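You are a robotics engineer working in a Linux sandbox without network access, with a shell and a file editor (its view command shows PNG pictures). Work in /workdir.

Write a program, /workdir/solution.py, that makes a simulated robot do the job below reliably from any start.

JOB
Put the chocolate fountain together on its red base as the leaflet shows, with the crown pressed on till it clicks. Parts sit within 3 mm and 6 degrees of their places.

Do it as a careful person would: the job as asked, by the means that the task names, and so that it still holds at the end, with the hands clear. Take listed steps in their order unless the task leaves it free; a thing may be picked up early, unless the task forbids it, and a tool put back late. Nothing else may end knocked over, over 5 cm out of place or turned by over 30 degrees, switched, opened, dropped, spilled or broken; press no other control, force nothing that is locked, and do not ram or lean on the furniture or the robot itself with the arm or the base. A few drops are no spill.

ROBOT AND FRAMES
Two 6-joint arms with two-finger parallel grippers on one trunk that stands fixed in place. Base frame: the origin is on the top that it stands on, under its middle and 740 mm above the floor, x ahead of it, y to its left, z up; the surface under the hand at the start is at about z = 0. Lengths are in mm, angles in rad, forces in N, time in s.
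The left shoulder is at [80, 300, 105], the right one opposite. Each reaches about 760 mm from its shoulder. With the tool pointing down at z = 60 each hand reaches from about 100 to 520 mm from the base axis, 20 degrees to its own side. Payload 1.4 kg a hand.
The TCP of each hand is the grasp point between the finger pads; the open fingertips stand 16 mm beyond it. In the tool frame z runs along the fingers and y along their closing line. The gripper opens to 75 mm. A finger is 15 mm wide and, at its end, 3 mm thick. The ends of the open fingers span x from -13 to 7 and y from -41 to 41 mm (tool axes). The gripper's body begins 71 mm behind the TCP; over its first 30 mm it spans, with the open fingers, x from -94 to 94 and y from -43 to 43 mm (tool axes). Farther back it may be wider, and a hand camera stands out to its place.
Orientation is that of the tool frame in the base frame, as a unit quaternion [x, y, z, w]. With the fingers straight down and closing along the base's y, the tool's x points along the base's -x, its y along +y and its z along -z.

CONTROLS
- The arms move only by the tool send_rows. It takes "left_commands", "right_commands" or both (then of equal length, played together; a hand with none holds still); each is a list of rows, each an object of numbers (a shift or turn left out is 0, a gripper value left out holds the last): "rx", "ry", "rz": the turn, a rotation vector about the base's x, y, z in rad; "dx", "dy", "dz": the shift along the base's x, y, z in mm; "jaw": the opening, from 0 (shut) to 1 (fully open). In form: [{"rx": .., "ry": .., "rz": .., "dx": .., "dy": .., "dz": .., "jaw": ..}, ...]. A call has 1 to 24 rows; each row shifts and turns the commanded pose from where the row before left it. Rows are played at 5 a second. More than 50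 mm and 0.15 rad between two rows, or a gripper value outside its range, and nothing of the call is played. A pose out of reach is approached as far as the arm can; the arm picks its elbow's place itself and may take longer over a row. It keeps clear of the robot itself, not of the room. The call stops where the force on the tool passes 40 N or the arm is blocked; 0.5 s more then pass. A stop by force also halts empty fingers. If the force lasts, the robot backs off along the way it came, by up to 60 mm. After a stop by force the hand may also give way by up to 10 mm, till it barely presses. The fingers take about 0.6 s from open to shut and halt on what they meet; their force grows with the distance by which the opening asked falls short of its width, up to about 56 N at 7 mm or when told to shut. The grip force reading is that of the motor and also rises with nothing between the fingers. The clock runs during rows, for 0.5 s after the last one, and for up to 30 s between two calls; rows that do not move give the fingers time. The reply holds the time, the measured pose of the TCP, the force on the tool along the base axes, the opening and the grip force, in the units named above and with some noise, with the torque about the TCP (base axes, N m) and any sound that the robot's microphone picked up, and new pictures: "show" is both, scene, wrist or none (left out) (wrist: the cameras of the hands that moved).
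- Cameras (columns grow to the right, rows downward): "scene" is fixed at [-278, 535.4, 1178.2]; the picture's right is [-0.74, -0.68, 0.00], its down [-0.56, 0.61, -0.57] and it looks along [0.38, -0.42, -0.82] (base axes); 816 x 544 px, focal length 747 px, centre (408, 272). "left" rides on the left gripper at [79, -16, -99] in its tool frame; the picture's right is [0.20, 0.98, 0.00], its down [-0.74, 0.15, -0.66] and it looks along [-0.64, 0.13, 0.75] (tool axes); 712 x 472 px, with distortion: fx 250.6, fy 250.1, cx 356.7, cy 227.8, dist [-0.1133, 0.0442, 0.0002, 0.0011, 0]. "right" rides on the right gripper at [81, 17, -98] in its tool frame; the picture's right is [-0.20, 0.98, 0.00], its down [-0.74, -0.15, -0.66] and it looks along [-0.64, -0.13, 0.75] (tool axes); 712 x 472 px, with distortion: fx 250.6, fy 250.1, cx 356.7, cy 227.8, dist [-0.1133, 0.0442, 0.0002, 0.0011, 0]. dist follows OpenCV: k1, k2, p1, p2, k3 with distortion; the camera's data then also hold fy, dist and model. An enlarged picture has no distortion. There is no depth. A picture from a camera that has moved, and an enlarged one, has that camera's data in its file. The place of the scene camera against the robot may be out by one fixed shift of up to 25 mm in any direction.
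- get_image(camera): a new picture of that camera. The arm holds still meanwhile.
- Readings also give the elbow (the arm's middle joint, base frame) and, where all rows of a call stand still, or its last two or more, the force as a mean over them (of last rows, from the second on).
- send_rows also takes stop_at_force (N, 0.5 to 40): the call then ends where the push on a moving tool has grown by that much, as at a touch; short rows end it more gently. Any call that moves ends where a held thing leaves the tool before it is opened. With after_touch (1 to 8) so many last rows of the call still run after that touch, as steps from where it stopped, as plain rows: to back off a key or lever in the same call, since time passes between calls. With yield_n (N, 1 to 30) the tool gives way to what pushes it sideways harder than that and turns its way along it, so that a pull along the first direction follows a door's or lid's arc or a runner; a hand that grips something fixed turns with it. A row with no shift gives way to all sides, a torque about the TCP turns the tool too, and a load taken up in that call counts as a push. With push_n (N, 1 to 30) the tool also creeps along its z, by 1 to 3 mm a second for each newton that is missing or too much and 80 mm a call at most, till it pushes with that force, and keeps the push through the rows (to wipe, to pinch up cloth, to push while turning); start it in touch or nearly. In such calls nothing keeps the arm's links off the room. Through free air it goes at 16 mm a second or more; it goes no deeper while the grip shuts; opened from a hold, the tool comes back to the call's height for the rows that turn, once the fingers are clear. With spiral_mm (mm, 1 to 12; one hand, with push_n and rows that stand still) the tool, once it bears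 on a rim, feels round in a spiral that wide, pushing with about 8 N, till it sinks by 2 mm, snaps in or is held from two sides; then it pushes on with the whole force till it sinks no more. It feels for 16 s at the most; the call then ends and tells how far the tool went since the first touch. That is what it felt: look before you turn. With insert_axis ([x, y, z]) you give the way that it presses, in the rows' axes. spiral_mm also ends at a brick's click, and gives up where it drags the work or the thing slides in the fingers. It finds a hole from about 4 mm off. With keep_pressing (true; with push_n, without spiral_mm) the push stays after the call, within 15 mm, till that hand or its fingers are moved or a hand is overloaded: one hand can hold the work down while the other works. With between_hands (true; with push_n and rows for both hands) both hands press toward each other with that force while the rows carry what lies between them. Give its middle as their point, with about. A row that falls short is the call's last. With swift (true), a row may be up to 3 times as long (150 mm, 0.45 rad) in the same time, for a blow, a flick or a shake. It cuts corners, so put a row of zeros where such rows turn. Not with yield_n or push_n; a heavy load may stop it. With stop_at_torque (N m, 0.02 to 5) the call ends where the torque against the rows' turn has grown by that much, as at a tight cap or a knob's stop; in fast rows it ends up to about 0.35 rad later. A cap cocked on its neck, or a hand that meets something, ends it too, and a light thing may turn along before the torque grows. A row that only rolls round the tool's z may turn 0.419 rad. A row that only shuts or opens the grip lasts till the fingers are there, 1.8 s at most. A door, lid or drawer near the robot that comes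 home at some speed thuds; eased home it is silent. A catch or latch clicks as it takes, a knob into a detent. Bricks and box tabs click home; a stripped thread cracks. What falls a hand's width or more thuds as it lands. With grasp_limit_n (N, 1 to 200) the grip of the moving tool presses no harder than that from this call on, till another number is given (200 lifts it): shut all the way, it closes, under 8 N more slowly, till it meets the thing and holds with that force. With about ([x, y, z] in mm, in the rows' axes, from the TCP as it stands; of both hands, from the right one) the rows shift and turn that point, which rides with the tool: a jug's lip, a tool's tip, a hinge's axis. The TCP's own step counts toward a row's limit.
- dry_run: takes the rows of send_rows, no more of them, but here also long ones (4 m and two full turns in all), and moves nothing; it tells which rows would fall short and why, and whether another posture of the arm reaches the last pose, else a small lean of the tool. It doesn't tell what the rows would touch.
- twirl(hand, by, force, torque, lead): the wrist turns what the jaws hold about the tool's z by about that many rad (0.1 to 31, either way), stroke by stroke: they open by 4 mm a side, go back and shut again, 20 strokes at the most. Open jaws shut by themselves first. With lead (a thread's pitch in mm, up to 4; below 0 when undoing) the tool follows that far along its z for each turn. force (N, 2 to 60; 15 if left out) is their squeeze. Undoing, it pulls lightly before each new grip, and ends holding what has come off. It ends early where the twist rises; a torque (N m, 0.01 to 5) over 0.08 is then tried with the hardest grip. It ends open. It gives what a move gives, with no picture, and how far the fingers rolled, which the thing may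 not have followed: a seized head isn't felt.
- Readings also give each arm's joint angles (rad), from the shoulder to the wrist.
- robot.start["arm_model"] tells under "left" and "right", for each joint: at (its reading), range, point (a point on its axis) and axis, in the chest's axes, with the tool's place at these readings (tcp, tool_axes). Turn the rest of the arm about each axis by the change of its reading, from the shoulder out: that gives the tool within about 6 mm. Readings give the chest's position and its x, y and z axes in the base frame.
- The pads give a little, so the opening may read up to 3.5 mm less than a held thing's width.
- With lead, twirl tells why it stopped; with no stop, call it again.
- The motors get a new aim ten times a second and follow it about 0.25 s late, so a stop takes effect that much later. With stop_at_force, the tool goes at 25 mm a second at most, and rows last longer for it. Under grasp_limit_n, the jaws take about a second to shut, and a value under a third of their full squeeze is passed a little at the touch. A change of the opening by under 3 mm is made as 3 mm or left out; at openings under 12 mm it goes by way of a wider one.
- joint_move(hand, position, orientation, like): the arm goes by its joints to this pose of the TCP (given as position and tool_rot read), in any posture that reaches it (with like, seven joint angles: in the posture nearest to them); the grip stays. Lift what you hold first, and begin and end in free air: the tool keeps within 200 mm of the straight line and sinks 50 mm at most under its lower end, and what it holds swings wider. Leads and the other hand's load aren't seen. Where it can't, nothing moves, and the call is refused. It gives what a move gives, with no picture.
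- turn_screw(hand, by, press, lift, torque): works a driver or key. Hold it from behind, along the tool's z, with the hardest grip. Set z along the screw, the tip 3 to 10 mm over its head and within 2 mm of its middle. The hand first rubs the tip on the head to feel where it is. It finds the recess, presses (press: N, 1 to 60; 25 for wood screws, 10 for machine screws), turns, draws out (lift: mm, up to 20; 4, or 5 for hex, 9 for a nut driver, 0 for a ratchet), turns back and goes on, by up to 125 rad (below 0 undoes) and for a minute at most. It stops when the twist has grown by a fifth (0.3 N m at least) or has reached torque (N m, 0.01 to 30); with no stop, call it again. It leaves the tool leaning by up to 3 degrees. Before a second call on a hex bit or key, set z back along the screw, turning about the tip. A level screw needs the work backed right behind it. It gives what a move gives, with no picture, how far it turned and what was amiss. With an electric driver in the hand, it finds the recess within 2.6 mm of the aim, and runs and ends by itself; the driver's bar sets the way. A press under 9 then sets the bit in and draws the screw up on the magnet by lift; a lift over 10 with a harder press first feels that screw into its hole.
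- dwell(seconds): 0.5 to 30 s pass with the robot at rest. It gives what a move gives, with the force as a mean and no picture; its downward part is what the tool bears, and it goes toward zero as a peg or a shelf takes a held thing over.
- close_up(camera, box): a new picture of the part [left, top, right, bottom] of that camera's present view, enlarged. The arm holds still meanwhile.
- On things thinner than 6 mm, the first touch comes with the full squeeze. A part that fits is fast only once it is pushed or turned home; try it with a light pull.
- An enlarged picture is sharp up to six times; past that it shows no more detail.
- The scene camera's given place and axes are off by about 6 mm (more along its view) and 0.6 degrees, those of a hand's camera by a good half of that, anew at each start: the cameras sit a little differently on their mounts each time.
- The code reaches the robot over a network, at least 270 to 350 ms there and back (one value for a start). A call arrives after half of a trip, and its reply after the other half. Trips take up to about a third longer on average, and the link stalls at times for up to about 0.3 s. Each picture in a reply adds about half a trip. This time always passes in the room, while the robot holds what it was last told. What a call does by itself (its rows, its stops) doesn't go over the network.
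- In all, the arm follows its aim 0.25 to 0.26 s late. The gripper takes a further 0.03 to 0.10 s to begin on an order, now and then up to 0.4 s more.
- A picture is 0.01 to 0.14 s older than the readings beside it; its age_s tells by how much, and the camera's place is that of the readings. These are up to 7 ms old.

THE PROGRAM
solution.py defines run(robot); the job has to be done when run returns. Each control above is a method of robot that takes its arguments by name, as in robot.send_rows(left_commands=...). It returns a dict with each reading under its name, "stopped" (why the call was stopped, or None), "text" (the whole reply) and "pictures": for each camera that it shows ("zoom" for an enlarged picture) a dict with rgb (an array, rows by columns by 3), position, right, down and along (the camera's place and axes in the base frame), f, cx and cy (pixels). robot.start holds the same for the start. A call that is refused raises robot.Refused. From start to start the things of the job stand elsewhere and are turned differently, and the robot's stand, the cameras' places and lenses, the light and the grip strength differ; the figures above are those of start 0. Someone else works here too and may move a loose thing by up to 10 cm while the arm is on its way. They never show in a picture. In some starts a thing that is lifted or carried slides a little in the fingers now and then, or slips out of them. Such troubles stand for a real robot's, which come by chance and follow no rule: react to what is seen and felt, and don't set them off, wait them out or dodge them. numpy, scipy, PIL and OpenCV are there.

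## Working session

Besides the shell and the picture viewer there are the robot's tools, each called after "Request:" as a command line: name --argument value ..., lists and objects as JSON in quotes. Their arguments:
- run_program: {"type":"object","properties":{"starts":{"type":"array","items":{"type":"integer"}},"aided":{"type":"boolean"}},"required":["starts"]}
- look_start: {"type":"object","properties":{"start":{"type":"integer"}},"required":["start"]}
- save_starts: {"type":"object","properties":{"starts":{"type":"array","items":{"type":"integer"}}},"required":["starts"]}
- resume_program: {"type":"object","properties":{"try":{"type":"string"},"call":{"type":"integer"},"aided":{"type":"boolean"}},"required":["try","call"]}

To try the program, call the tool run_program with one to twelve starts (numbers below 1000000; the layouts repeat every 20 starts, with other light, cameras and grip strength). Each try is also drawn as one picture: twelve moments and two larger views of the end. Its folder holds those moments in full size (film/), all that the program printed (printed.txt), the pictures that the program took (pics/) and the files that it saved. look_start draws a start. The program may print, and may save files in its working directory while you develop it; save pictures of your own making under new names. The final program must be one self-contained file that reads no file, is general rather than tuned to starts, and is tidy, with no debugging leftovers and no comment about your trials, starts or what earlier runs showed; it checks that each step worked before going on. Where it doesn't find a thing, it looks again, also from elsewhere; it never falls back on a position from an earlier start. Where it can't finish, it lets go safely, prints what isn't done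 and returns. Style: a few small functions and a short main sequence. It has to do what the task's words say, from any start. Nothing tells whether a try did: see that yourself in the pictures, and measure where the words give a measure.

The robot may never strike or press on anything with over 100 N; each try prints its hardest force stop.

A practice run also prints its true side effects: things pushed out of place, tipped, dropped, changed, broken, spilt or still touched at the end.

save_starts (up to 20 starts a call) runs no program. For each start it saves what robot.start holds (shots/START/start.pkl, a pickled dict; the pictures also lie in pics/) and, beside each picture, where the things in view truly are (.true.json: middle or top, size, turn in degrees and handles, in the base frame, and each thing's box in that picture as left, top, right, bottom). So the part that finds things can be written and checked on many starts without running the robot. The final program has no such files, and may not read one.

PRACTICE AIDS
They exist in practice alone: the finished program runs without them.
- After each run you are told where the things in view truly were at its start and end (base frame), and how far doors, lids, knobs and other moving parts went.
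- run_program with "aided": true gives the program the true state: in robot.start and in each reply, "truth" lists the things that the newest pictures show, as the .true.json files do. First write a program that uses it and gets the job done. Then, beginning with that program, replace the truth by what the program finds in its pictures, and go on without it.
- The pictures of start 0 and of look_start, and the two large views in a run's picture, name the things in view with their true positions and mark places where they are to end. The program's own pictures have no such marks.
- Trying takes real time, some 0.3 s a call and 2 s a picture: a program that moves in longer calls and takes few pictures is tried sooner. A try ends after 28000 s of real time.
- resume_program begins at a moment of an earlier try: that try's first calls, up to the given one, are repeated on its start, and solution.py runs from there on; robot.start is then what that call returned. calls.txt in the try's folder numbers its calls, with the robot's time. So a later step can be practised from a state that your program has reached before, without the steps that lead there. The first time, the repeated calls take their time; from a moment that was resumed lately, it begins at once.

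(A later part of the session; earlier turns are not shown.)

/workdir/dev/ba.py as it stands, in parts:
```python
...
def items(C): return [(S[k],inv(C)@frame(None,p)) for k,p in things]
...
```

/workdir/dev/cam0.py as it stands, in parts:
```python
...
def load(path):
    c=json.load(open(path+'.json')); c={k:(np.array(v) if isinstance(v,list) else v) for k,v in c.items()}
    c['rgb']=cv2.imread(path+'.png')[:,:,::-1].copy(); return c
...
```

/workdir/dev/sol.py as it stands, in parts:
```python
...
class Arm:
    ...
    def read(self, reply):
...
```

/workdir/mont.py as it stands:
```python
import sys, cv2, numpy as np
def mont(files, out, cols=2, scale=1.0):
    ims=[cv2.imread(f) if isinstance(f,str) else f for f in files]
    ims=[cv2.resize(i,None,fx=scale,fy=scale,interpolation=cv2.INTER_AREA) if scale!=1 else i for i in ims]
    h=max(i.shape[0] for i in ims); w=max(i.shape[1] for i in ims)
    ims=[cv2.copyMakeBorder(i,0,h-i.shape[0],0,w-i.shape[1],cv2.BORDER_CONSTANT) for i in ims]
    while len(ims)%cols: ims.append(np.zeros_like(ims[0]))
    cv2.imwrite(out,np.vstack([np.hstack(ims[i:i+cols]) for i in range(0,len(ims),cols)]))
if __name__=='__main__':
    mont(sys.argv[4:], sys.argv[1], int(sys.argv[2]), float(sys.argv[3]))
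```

View /workdir/runs/019_start406/film.png

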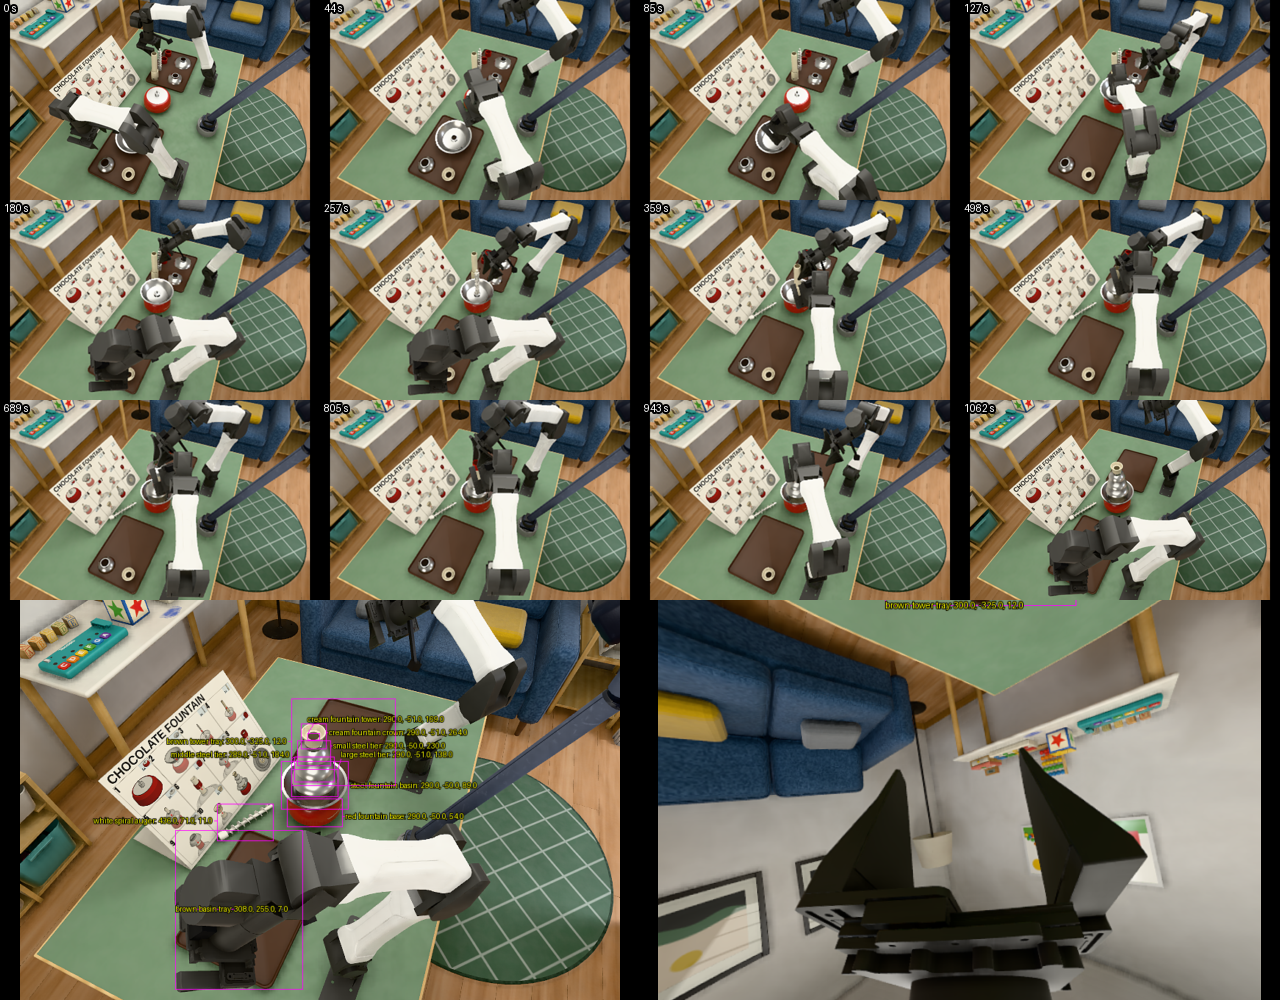

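```bash
cd /workdir/dev; awk -F'[][]' '$2>=165 && $2<=222' ../runs/019_start406/log.txt | grep -vE " fit .*(sleeve|large|middle|small|crown)" | cut -c1-175 | head -90
```

```text
[166]   jaws right (0,) -> 30.4 53.1
[166] TAKE tower 30.4 [77.4 -0.3 52.2] [0. 0.]
[168]     fit p48 r tower* q0.33 n74 t0.94 s2 sh0.47 ok d [ 0.9  0.4 -2.7  0.1  0.7 -0. ] sd [1.9 1.7 2.3] at [ 375.2 -217.1   40.8]
[168]     fit p48 r basin q0.57 n94 t0.47 s3 sh0.34 ok d [-0.6 -1.3  0.9  0.1 -0.2  0. ] sd [1.4 1.6 0.9] at [291.9 -56.7  70.6]
[168]     fit p48 r base q0.60 n29 t0.64 s2 sh0.14 ok d [ 0.9  1.6 -0.8  0.2  0.1 -0. ] sd [1.3 1.4 0.9] at [290.6 -53.5  -0.2]
[168]  HOLD 30.4 [79.4  0.  53.8] [ 374.7 -217.5   40.7] [0.5 0.4]
[172]   travelled right [285.7 -63.4 375.9] miss [-4.5 -4.  -8.1]
[173]     fit p49 r tower* q0.33 n77 t1.00 s0 sh0.48 ok d [ 0.5  0.1 -1.3 -0.   0.3  0. ] sd [1.4 0.7 2.1] at [284.9 -62.  270.7]
[173]  HOLD 30.4 [80.3  0.1 54.6] [284.7 -62.2 270.8] [1.7 1.5]
[173]   jaws left (75,) -> 74.6 None
[173]   side view left [106.  119.8 199.5] far 255 angle -90
[175]   travelled left [210.7  42.9 203.9] miss [ 0.2 -0.3 -1.1]
[176]     fit p50 l basin q0.39 n134 t0.93 s0 sh0.96 ok d [-1.4 -0.4 -0.1  0.  -0.  -0.1] sd [3.8 4.7 4.3] at [290.2 -54.9  69.7]
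[176]     fit p50 l base q0.58 n24 t0.89 s2 sh0.23 ok d [ 1.7 -0.9 -1.3 -0.1  0.1  0. ] sd [2.3 0.7 1.6] at [291.4 -56.8  -0.7]
[176]     fit p50 l tower* q0.21 n8 t1.00 s3 sh0.29 BAD d [ 3.6 -2.4  3.   0.5 -0.2 -0.4] sd [3.5 3.1 3.3] at [286.2 -66.3 273.8]
[176]     fit p50 l auger q0.11 n9 t0.96 s1 sh1.00 BAD d [-1.1  0.3  1.  -0.  -0.  -0.2] sd [2.1 0.6 1.1] at [290.6 -54.4  91.5]
[177]     fit p51 r tower* q0.34 n76 t1.00 s1 sh0.48 ok d [-0.5 -0.1  0.1 -0.1  0.6  0. ] sd [1.3 0.5 1.3] at [284.7 -62.4 271.4]
[178]     fit p52 l tower* q0.36 n35 t1.00 s12 sh0.31 ok d [-5.6 -2.  -6.4  0.3 -0.2  0.4] sd [3.4 2.8 3.2] at [279.2 -60.6 264.9]
[178]     fit p52 l auger q0.08 n4 t0.78 s6 sh0.25 BAD d [ 4.6 -0.6 -2.6 -0.   0.   0.1] sd [2.  0.6 1. ] at [294.8 -58.5  88. ]
[178]   look h 270.2 off [-9.7  0.9] tilt [2.1 0.1] -> h 265.3 off [-12.2   3.8] tilt [2.4 0.2]  
[180]      step h 265.0 off [ 7.8 -1.5] tilt [-2.2  0. ] lag [-1.3 -0.7  3.9] F [-3.3  1.2  6.3]
[180]   lowered (186, 12, 0.3) False h 265.0 off [ 7.8 -1.5] tilt [-2.2  0. ] lag [-1.3 -0.7  3.9] F [-3.3  1.2  6.3]
[182]     fit p53 r tower* q0.37 n84 t1.00 s0 sh0.47 ok d [-0.5  0.   0.   0.1  0.1 -0. ] sd [1.2 0.5 1.3] at [270.5 -67.9 165.5]
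[182]     fit p53 r basin q0.46 n22 t0.25 s2 sh0.10 ok d [-2.7 -1.5 -1.7 -0.1  0.5 -0.1] sd [2.2 2.2 2.7] at [290.6 -58.3  68.1]
[183]     fit p54 l basin q0.38 n108 t0.98 s3 sh0.50 ok d [-2.5  0.3  1.5  0.1  0.1  0. ] sd [2.  0.5 1.1] at [290.  -53.9  71.4]
[183]     fit p54 l tower* q0.23 n36 t1.00 s2 sh0.47 BAD d [ 0.6 -1.2  0.7 -0.3  0.1  0. ] sd [1.9 1.  1. ] at [270.8 -67.1 167.9]
[183]     fit p54 l auger q0.13 n22 t0.93 s20 sh0.81 BAD d [-5.2  1.8  3.6 -0.1  0.  -0.4] sd [2.  0.5 1. ] at [288.1 -50.9  94.2]
[183]     fit p54 l tower* q0.54 n100 t1.00 s7 sh0.55 ok d [ -1.4  -3.  -20.9  -0.4  -0.    0. ] sd [6.3 6.1 8. ] at [268.2 -67.5 146.4]
[183]   look h 164.4 off [-16.    4.6] tilt [ 4.9 -1.4] -> h 145.7 off [-18.9   7.3] tilt [ 5.  -1.5]  
[187]     fit p55 r tower* q0.49 n132 t1.00 s23 sh0.46 ok d [-4.4 -0.4 -1.8  0.1  1.6  0. ] sd [1.4 2.  1.5] at [288.3 -57.7 187.5]
[188]     fit p56 l basin q0.30 n43 t0.77 s14 sh0.25 BAD d [-6.2  1.6  3.3 -0.   0.1  0. ] sd [1.9 0.5 1.1] at [287.1 -50.8  73.1]
[188]     fit p56 l tower* q0.19 n37 t1.00 s13 sh0.62 BAD d [-0.  -0.5  3.1 -0.4  0.2 -0. ] sd [2.  0.8 1.1] at [290.6 -56.4 189.2]
[188]     fit p56 l auger q0.07 n5 t0.74 s1 sh0.35 BAD d [-0.9 -0.1  0.6  0.  -0.  -0.2] sd [1.9 0.6 1. ] at [290.2 -55.   91.2]
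[188]     fit p56 l tower* q0.49 n97 t1.00 s2 sh0.62 ok d [ 1.9 -7.8  3.4 -2.5 -1.1  0.1] sd [6.3 6.1 8.1] at [287.8 -63.4 189.6]
[188]   look h 188.4 off [ 0.6 -0.4] tilt [-1.  -0.4] -> h 189.0 off [-4.5 -1.7] tilt [3.1 0.5]  
[192]     fit p57 r tower* q0.73 n188 t1.00 s9 sh0.46 ok d [ 2.5  3.4 -2.7  1.6  0.3  0.1] sd [1.4 2.1 1.6] at [290.3 -50.4 184. ]
[193]     fit p58 l basin q0.26 n40 t0.78 s17 sh0.27 BAD d [-7.   1.7  3.7 -0.1  0.1  0. ] sd [1.9 0.5 1.1] at [286.7 -50.2  73.6]
[193]     fit p58 l tower* q0.57 n111 t1.00 s2 sh0.62 ok d [ 2.2 -0.2  0.8  0.1 -0.  -0. ] sd [2.  0.8 1.2] at [290.4 -53.4 186.7]
[193]     fit p58 l auger q0.09 n7 t0.66 s7 sh0.40 BAD d [-2.2  0.1  2.2  0.  -0.  -0.4] sd [1.9 0.6 1. ] at [289.4 -54.1  92.8]
[193]   look h 186.4 off [0.9 1.3] tilt [-0.5  0.7] -> h 186.1 off [0.1 3.1] tilt [-0.7 -1.2]  
[198]   aligned (184,) [-0.6 -0.7  0. ] h 189.2 off [ 2.5 -3.5] tilt [-0.9  1.2] lag [-0.3  1.4 -3.9] F [-1.9  0.4 -3.6]
[199]      step h 188.9 off [ 1.8 -3.9] tilt [-0.8  1.1] lag [ 0.5 -0.4 -2. ] F [-1.  -1.3 -2.7]
[200]      step h 187.0 off [ 0.5 -1.9] tilt [-0.5  1.2] lag [ 0.4  0.2 -1.8] F [ 1.3 -0.6  1.1]
[201]      step h 184.6 off [-0.5 -4.2] tilt [-0.3  1.1] lag [ 0.2 -2.8 -2. ] F [1.3 0.2 2.2]
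[202]      step h 182.2 off [-1.8 -1.9] tilt [-0.1  0.7] lag [-0.9 -2.5 -2.1] F [1.7 0.7 1.7]
[203]      step h 177.8 off [-2.6 -0.6] tilt [0.4 0.7] lag [-1.6 -1.9 -4.3] F [ 0.4 -0.2  1.9]
[203]   lowered (179.5, 2.2, 0.2) True h 177.8 off [-2.6 -0.6] tilt [0.4 0.7] lag [-1.6 -1.9 -4.3] F [ 0.4 -0.2  1.9]
[204]      step h 174.7 off [-3.3 -0.7] tilt [0.9 0.7] lag [-2.4 -2.1 -5.6] F [1.2 0.6 1.7]
[204]   lowered (175, 1.6, 0.2, 5) True h 174.7 off [-3.3 -0.7] tilt [0.9 0.7] lag [-2.4 -2.1 -5.6] F [1.2 0.6 1.7]
[205]      step h 172.0 off [-2.1 -0.4] tilt [0.8 0.4] lag [-2.5 -2.1 -5.9] F [1.1 0.2 1.7]
[206]      step h 170.5 off [-0.3 -0.2] tilt [0.3 0.1] lag [-1.9 -2.3 -5.3] F [2.  0.9 1.3]
[206]   lowered (170, 2.5, 0.3, 7) True h 170.5 off [-0.3 -0.2] tilt [0.3 0.1] lag [-1.9 -2.3 -5.3] F [2.  0.9 1.3]
[207]     fit p59 r tower* q0.73 n194 t1.00 s1 sh0.46 ok d [ 1.3 -0.1 -1.  -0.   0.   0. ] sd [1.2 0.5 1.3] at [291.2 -55.8 170.1]
[208]     fit p60 l basin q0.35 n79 t0.95 s9 sh0.39 ok d [-2.5  1.4  1.7 -0.  -0.1  0. ] sd [1.9 0.5 1.1] at [290.3 -53.   71.6]
[208]     fit p60 l tower* q0.56 n117 t1.00 s1 sh0.66 ok d [ 1.3 -0.4  0.1 -0.  -0.  -0. ] sd [2.  0.8 1. ] at [291.  -57.7 170.8]
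[208]     fit p60 l auger q0.08 n8 t0.66 s5 sh0.50 BAD d [-1.6 -0.4  1.5  0.1  0.  -0.2] sd [1.9 0.5 0.9] at [289.6 -54.7  92.1]
[208]   look h 170.5 off [-0.3 -0.2] tilt [0.3 0.1] -> h 170.2 off [-1.6  0. ] tilt [ 0.3 -0. ]  
[209]      step h 156.7 off [-0.7  0.6] tilt [0.4 0.1] lag [-2.1 -1.  -6.9] F [2.1 0.  2. ]
[210]      step h 145.2 off [-0.9  0.9] tilt [0.4 0.1] lag [-2.3 -0.4 -6.3] F [ 1.9 -0.4  1.5]
[211]      step h 132.5 off [-1.2 -0.6] tilt [0.3 0.1] lag [-2.8 -1.4 -7.1] F [2.1 1.6 1.2]
[212]      step h 122.2 off [-0.2 -0.3] tilt [ 0. -0.] lag [-2.7 -1.5 -5.3] F [0.9 0.4 1.8]
[213]      step h 108.8 off [0.1 0.6] tilt [-0.  -0.2] lag [-2.5 -1.  -6.8] F [1.9 0.4 0.1]
[214]      step h 97.1 off [0.1 0.1] tilt [-0.1 -0.2] lag [-2.7 -1.5 -6.5] F [2.2 0.6 1.2]
[214]   lowered (96.5, 12, 0.3) True h 97.1 off [0.1 0.1] tilt [-0.1 -0.2] lag [-2.7 -1.5 -6.5] F [2.2 0.6 1.2]
[218]     fit p61 r basin q0.45 n39 t0.69 s1 sh0.16 ok d [-0.8  0.4  0.3  0.2  0.  -0.1] sd [1.7 1.1 2. ] at [290.6 -55.6  70.2]
[218]     fit p61 r tower* q0.42 n115 t1.00 s6 sh0.46 ok d [ 1.1 -0.9 -1.7 -0.4 -0.5 -0. ] sd [1.2 0.5 1.2] at [292.2 -55.3  94.6]
[219]     fit p62 l basin q0.38 n179 t0.91 s5 sh0.84 ok d [-1.5  1.   1.2 -0.  -0.   0. ] sd [1.9 0.5 1.1] at [290.9 -53.8  71.1]
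[219]     fit p62 l base q0.61 n26 t0.95 s5 sh0.12 ok d [ 0.9  0.9 -0.7  0.1  0.   0. ] sd [1.9 0.5 1.5] at [291.9 -55.2  -0.1]
[219]     fit p62 l tower* q0.37 n81 t1.00 s1 sh0.66 ok d [ 1.7 -0.4 -0.2 -0.   0.  -0. ] sd [1.9 0.8 1. ] at [292.5 -57.1  95.1]
[219]   look h 95.7 off [0.8 0.2] tilt [-0.8 -0.2] -> h 94.9 off [-0.3 -0.5] tilt [-1.3  0.3]  
[220]     fit p63 r basin q0.46 n40 t0.69 s1 sh0.16 ok d [-0.7 -0.1  0.7  0.1 -0.  -0. ] sd [1.1 0.4 0.9] at [290.9 -56.   70.6]
[220]     fit p63 r tower* q0.43 n119 t1.00 s1 sh0.46 ok d [ 1.  -0.  -0.9 -0.  -0.   0. ] sd [1.1 0.5 1.2] at [292.1 -55.4  94.7]
[221]     fit p64 l basin q0.37 n175 t0.91 s2 sh0.84 ok d [-1.7  0.6  1.1 -0.  -0.   0. ] sd [1.9 0.5 1. ] at [290.4 -54.   71. ]
[221]     fit p64 l base q0.66 n33 t0.94 s3 sh0.13 ok d [ 0.9  0.5 -0.6  0.1  0.1  0. ] sd [1.9 0.5 1.5] at [291.6 -55.4   0.1]
[221]     fit p64 l tower* q0.38 n84 t1.00 s1 sh0.66 ok d [ 1.7 -0.5 -0.8 -0.  -0.  -0. ] sd [1.9 0.7 1. ] at [292.4 -57.3  94.4]
[221]   look h 94.9 off [-0.3 -0.5] tilt [-1.3  0.3] -> h 94.6 off [-0.4 -0.4] tilt [-1.3  0.4]  
```

```bash
cd /workdir/dev; python3 - <<E
import pickle,sys
sys.path.insert(0,'.')
import sol, numpy as np
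REC,CALLS=pickle.load(open('../runs/019_start406/rec.pkl','rb'))
for c in CALLS:
    r=c[3]
    if 165<=c[0]<=200 or r.get('heard'):
        print(c[0],c[1],r.get('time'),r.get('right_position'),r.get('right_opening'),r.get('right_wrist_force'),r.get('heard'),[ (k[0],len(v)) for k,v in c[2].items() if 'commands' in k])
E
cat show.py | head -30
```

```text
165 send_rows 275.9 [367.8, -217.6, 101.1] 61.6 [2.5, 0.0, 0.8] None [('r', 2)]
166 send_rows 277.7 [368.0, -218.2, 101.6] 30.4 [0.0, -0.1, 1.9] None [('r', 4)]
167 send_rows 281.0 [368.3, -216.4, 140.1] 30.4 [0.3, -0.1, -3.0] None [('r', 12)]
168 close_up None None None None None []
169 dry_run None None None None None [('r', 24)]
170 dry_run None None None None None [('r', 24)]
171 send_rows 288.8 [228.5, -111.1, 375.0] 30.4 [0.5, -0.9, -3.5] None [('r', 24)]
172 send_rows 291.0 [275.3, -60.3, 373.4] 30.4 [-2.1, -2.3, -3.7] None [('r', 7)]
173 close_up None None None None None []
174 dry_run None None None None None [('l', 24)]
175 send_rows 297.5 [275.5, -60.2, 373.7] 30.4 [-1.9, -1.2, -1.7] None [('l', 22)]
176 get_image None None None None None []
177 close_up None None None None None []
178 close_up None None None None None []
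179 send_rows 301.5 [282.9, -57.1, 373.4] 30.4 [-2.2, -1.8, 3.8] None [('r', 3)]
180 send_rows 303.1 [288.1, -53.9, 373.0] 30.4 [-3.1, -1.6, 6.3] None [('r', 4)]
181 send_rows 305.0 [271.4, -63.5, 272.6] 30.4 [-1.6, -1.3, 3.4] None [('r', 5)]
182 close_up None None None None None []
183 close_up None None None None None []
184 send_rows 308.9 [281.5, -55.6, 305.3] 30.4 [-4.1, -3.4, -2.9] None [('r', 5)]
185 send_rows 310.3 [284.2, -56.4, 312.7] 30.4 [-3.9, -1.7, -3.8] None [('r', 3)]
186 send_rows 311.6 [283.9, -58.9, 315.6] 30.4 [-2.2, 1.2, 1.0] None [('r', 2)]
187 close_up None None None None None []
188 close_up None None None None None []
189 send_rows 314.9 [285.7, -58.4, 311.2] 30.4 [-1.3, -0.9, 2.8] None [('r', 3)]
190 send_rows 316.3 [284.7, -58.6, 313.0] 30.4 [-2.2, -0.7, -0.5] None [('r', 2)]
191 send_rows 317.5 [281.5, -55.9, 313.1] 30.4 [-2.3, -1.8, 0.1] None [('r', 2)]
192 close_up None None None None None []
193 close_up None None None None None []
194 send_rows 320.4 [282.7, -56.0, 312.7] 30.4 [-5.0, -2.1, -3.7] None [('r', 2)]
195 send_rows 321.7 [281.9, -56.8, 312.7] 30.4 [-1.7, 1.6, 0.7] None [('r', 2)]
196 send_rows 322.9 [281.8, -58.6, 311.9] 30.4 [-1.5, 2.0, 2.3] None [('r', 2)]
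197 send_rows 324.2 [283.3, -58.9, 312.3] 30.4 [-1.4, -2.1, -4.7] None [('r', 2)]
198 send_rows 325.5 [284.7, -57.7, 315.8] 30.4 [-1.6, -1.1, -3.6] None [('r', 2)]
199 send_rows 326.9 [284.7, -58.4, 315.5] 30.4 [0.3, -1.6, -2.7] None [('r', 3)]
200 send_rows 328.4 [282.4, -57.8, 313.6] 30.4 [1.3, 0.5, 1.1] None [('r', 3)]
673 send_rows 1037.8 [184.7, -134.2, 304.3] 75.0 [0.1, -0.2, 0.2] snap [('l', 6)]
from tools import *
import sol as S, cam0
def recs(run): return pickle.load(open(f'{run}/rec.pkl','rb'))
def picfiles(run):
    f=sorted((f[:-4] for f in glob.glob(f'{run}/pics/*.png') if '/000_' not in f),key=lambda f:int(f.split('/')[-1].split('_')[0]))
    n=sum(c[1] in ('get_image','close_up') for c in recs(run)[1]); return f[len(f)-n:]
def show(run,pics,out='/workdir/pics/dbg.png',cols=3,scale=0.85,only=None):
    R,_=recs(run); files=picfiles(run); ims=[]; off=max([r['pic'] for r in R]+[0])-len(files) if False else 0
    for p in pics:
        v=S.View(cam0.load(files[p-1])); im=np.ascontiguousarray(v.rgb[:,:,::-1]).copy()
        for r in R:
            if r['pic']==p and (not only or only in r['name']):
                f=r['fit']; ok=f and f.quality
                overlay(S,v,[(r['shape'],f.pose if ok else r['T0'],r['others'])],1,(255,255,0) if ok and f.good() else (0,0,255),im)
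        cv2.putText(im,str(p),(5,460),0,0.8,(0,255,255),2); ims.append(im)
    mont(ims,out,cols,scale)
if __name__=='__main__':
    a=sys.argv; show(glob.glob('/workdir/runs/'+a[1]+'*')[0],[int(x) for x in a[2].split(',')],cols=int(a[3]) if len(a)>3 else 3,scale=float(a[4]) if len(a)>4 else 0.8)
```

```bash
cd /workdir/dev; python3 show.py 019_start406 48,49,50,52,53,54 3 0.75; awk -F'[][]' '$2>=149 && $2<=165' ../runs/019_start406/log.txt | grep -E "fit .*(tower|auger)" | cut -c1-150
```

```text
[149]     fit p44 r auger q0.50 n97 t0.97 s3 sh0.81 ok d [ 0.5  0.2 -0.3  0.6  0.1  2.2] sd [1.4 0.6 1. ] at [291.8 -55.3  90.3]
[157]     fit p45 r tower q0.48 n91 t0.96 s1 sh1.00 ok d [ 0.4  2.1 -1.3  0.2  0.1  0.1] sd [2.8 3.4 2.3] at [ 373.9 -217.5    3.6]
[157]     fit p45 r auger q0.34 n12 t0.90 s5 sh0.55 ok d [ 1.1  1.7 -0.7 -0.2 -0.1  0.3] sd [1.8 1.5 0.5] at [291.3 -53.2  90.1]
[159]     fit p46 r tower q0.72 n230 t0.82 s0 sh0.68 ok d [ 0.1  0.4 -0.3 -0.  -0.   0. ] sd [2.2 1.9 1.1] at [ 374.8 -219.3    4.5]
[161]     fit p47 r tower q0.72 n218 t0.70 s1 sh0.65 ok d [ 1.  -0.7 -0.3 -0.1  0.  -0. ] sd [2.  1.7 0.9] at [ 376.  -219.7    4.4]
```

View /workdir/pics/dbg.png

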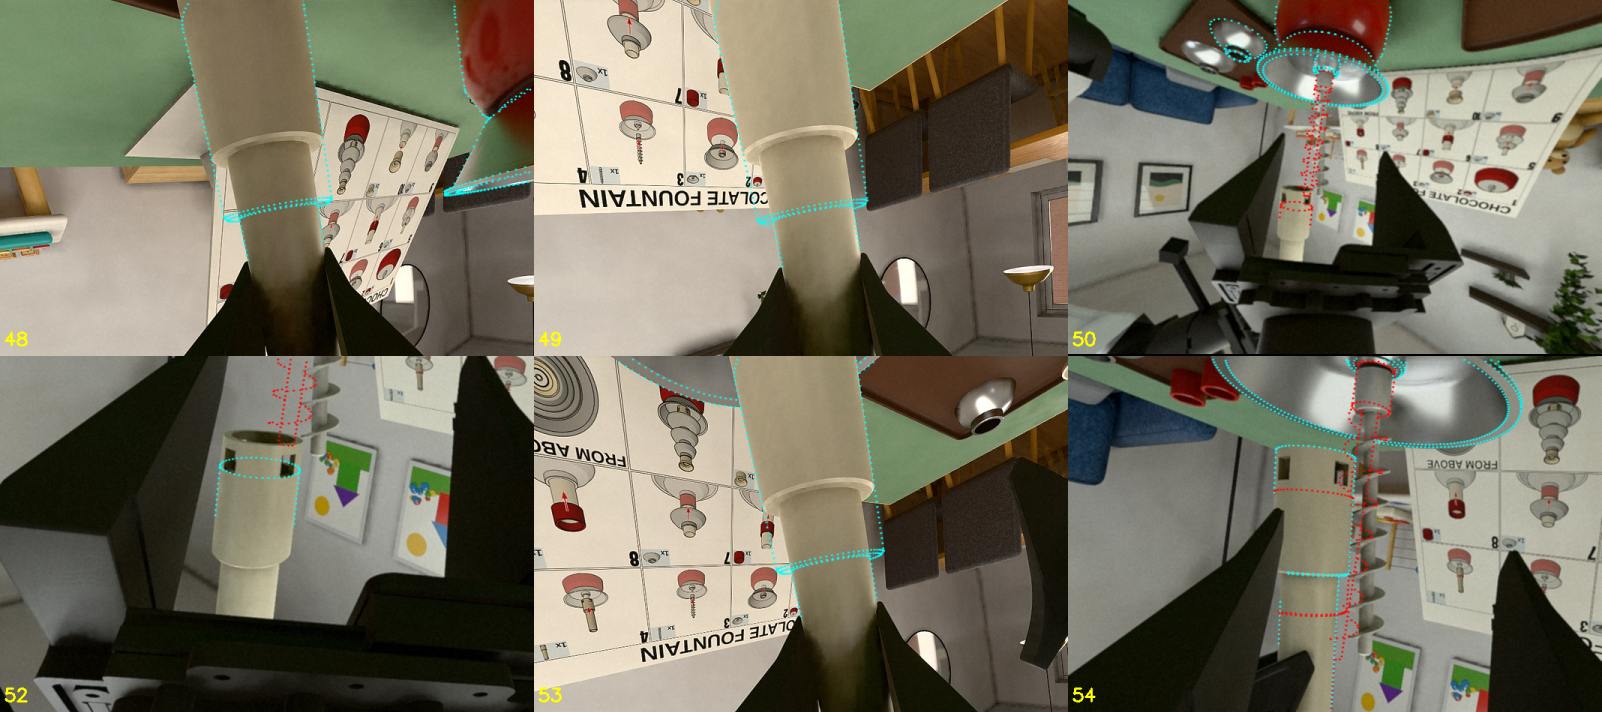

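```bash
cd /workdir/dev; awk -F'[][]' '$2>=44 && $2<=66' ../runs/019_start415/log.txt | grep -E "TAKE|HOLD|STOPPED|PRINT|FORGET|FOUND|plan|\*" | cut -c1-150;  echo; awk -F'[][]' '$2>=415 && $2<=450' ../runs/019_start409/log.txt | grep -E "TAKE|HOLD|STOPPED|PRINT|FORGET|FOUND|plan|\*" | cut -c1-150; python3 - <<'E'
from tools import *
import sol as S, glob, re, collections
D=collections.defaultdict(list)
for f in sorted(glob.glob('../runs/01[789]_start*')):
    st=int(f.split('start')[1]); L=open(f+'/log.txt').read().split('\n'); job=None; k=0
    for l in L:
        m=re.match(r'\[(\d+)\] plan (.*?) (left|right)',l)
        if m: job,side=m[2],m[3][0]; k=0
        m=re.match(r'\[(\d+)\] +fit p(\d+) (.) (.*?)(\*?) q([\d.]+) n(\d+).* sh([\d.]+)',l)
        if m and m[5]: D[job,'own' if m[3]==side else 'watch'].append((float(m[6]),st,int(m[2])))
        elif m and job=='tower' and m[4]=='auger' and m[3]!=side: D['auger in tower job','watch'].append((float(m[6]),st,int(m[2])))
for k in sorted(D):
    v=sorted(D[k]); q=np.array([x[0] for x in v]); print(k,len(v),np.percentile(q,[5,25,50,75]),' '.join(f'{a}@{b}p{c}' for a,b,c in v[:7]))
E
```

```text
[50] TAKE basin 32.9 [13.6  0.5 18.7] [-0. -0.]
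[51] STOPPED stopped in row 8 (left hand): the held thing left the tool; the commanded pose is now the measured one
[52] PRINT the basin slipped out of the fingers
[54] FORGET basin [273.1 303.3 105.2]
[58] FOUND basin [287.4 317.4   6.1]
[58] plan basin left [ 42.  -35.6 -21.8] [287.4 317.4   6.1]
[66] TAKE basin 33.2 [11.5 -0.9 19.1] [0. 0.]

[423] TAKE middle tier 39.6 [29.4  1.1 29.6] [0.  0.1]
[425]     fit p101 r middle tier* q0.69 n314 t0.82 s1 sh0.90 ok d [ 0.3 -1.1  0.7 -0.1  0.   0. ] sd [1.9 1.7 2.3] at [ 255.9 -249.5   43.8]
[425]  HOLD 39.6 [28.8  0.  29.2] [ 256.1 -249.3   43.5] [-0.5  0.3]
[427] STOPPED stopped in row 11 (right hand): the held thing left the tool; the commanded pose is now the measured one
[428] PRINT the middle tier slipped out of the fingers
[430] FORGET middle tier [ 245.2 -194.6  244.7]
[444] FOUND middle tier [ 257.7 -225.5    4.2]
[444] plan middle tier right [ 37.  -19.4  28.4] [ 257.7 -225.5    4.2]
('auger', 'own') 203 [0.42 0.49 0.52 0.58] 0.36@315p58 0.36@400p49 0.38@307p51 0.4@311p40 0.4@315p60 0.4@403p46 0.41@202p40
('auger', 'watch') 166 [0.31 0.45 0.51 0.54] 0.19@415p40 0.24@315p57 0.25@406p36 0.25@413p39 0.27@311p35 0.29@409p39 0.3@304p40
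('auger in tower job', 'watch') 162 [0.27 0.34 0.44 0.52] 0.07@406p56 0.08@406p52 0.08@406p60 0.09@406p58 0.11@406p50 0.13@406p54 0.23@200p51
('basin', 'own') 214 [0.62 0.67 0.71 0.75] 0.59@413p26 0.6@200p21 0.6@200p22 0.6@200p24 0.61@409p28 0.62@213p27 0.62@315p42
('basin', 'watch') 178 [0.37 0.44 0.53 0.58] 0.32@202p21 0.32@307p24 0.33@305p25 0.33@413p25 0.34@317p21 0.34@400p24 0.35@315p41
('crown', 'own') 216 [0.51 0.58 0.64 0.72] 0.41@200p152 0.48@200p146 0.48@301p168 0.49@301p166 0.5@301p164 0.5@311p152 0.5@311p158
('crown', 'watch') 180 [0.44 0.5  0.57 0.63] 0.38@413p151 0.4@305p155 0.4@311p151 0.41@409p173 0.42@210p161 0.42@304p156 0.42@403p147
('first sleeve', 'own') 274 [0.6  0.71 0.78 0.85] 0.13@415p103 0.14@415p101 0.14@415p109 0.14@415p115 0.14@415p119 0.15@415p105 0.15@415p111
('first sleeve', 'watch') 237 [0.39 0.65 0.73 0.8 ] 0.1@415p110 0.12@415p120 0.13@415p100 0.13@415p114 0.15@415p106 0.15@415p108 0.15@415p112
('large tier', 'own') 257 [0.6  0.66 0.72 0.76] 0.36@413p82 0.42@413p78 0.43@413p84 0.48@413p80 0.5@413p76 0.52@413p74 0.54@315p96
('large tier', 'watch') 219 [0.55 0.61 0.68 0.72] 0.36@213p80 0.49@214p73 0.52@215p145 0.52@317p69 0.53@215p167 0.53@418p82 0.54@215p153
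('middle tier', 'own') 220 [0.54 0.63 0.67 0.7 ] 0.47@413p110 0.47@413p112 0.48@307p115 0.48@413p114 0.49@413p108 0.5@315p123 0.51@307p117
('middle tier', 'watch') 182 [0.51 0.61 0.69 0.73] 0.35@415p128 0.37@409p111 0.38@202p111 0.46@414p109 0.48@418p108 0.49@400p110 0.49@416p99
('second sleeve', 'own') 215 [0.6  0.65 0.7  0.75] 0.53@210p124 0.53@213p129 0.53@413p124 0.54@213p125 0.54@413p126 0.56@210p128 0.57@307p133
('second sleeve', 'watch') 180 [0.43 0.59 0.68 0.77] 0.3@317p117 0.39@308p119 0.4@308p121 0.4@317p115 0.41@214p117 0.41@305p127 0.42@305p133
('small tier', 'own') 221 [0.48 0.56 0.61 0.66] 0.41@413p140 0.42@413p142 0.45@203p138 0.45@406p151 0.45@410p140 0.45@413p138 0.46@406p147
('small tier', 'watch') 184 [0.54 0.61 0.66 0.71] 0.42@415p158 0.45@413p137 0.46@210p145 0.47@218p141 0.51@400p152 0.52@317p129 0.52@400p150
('tower', 'own') 310 [0.42 0.52 0.56 0.59] 0.28@210p60 0.33@406p48 0.33@406p49 0.34@406p51 0.37@406p53 0.39@400p69 0.4@210p55
('tower', 'watch') 266 [0.38 0.55 0.61 0.67] 0.19@406p56 0.21@406p50 0.23@406p54 0.31@415p56 0.35@406p68 0.36@212p51 0.36@406p52
```

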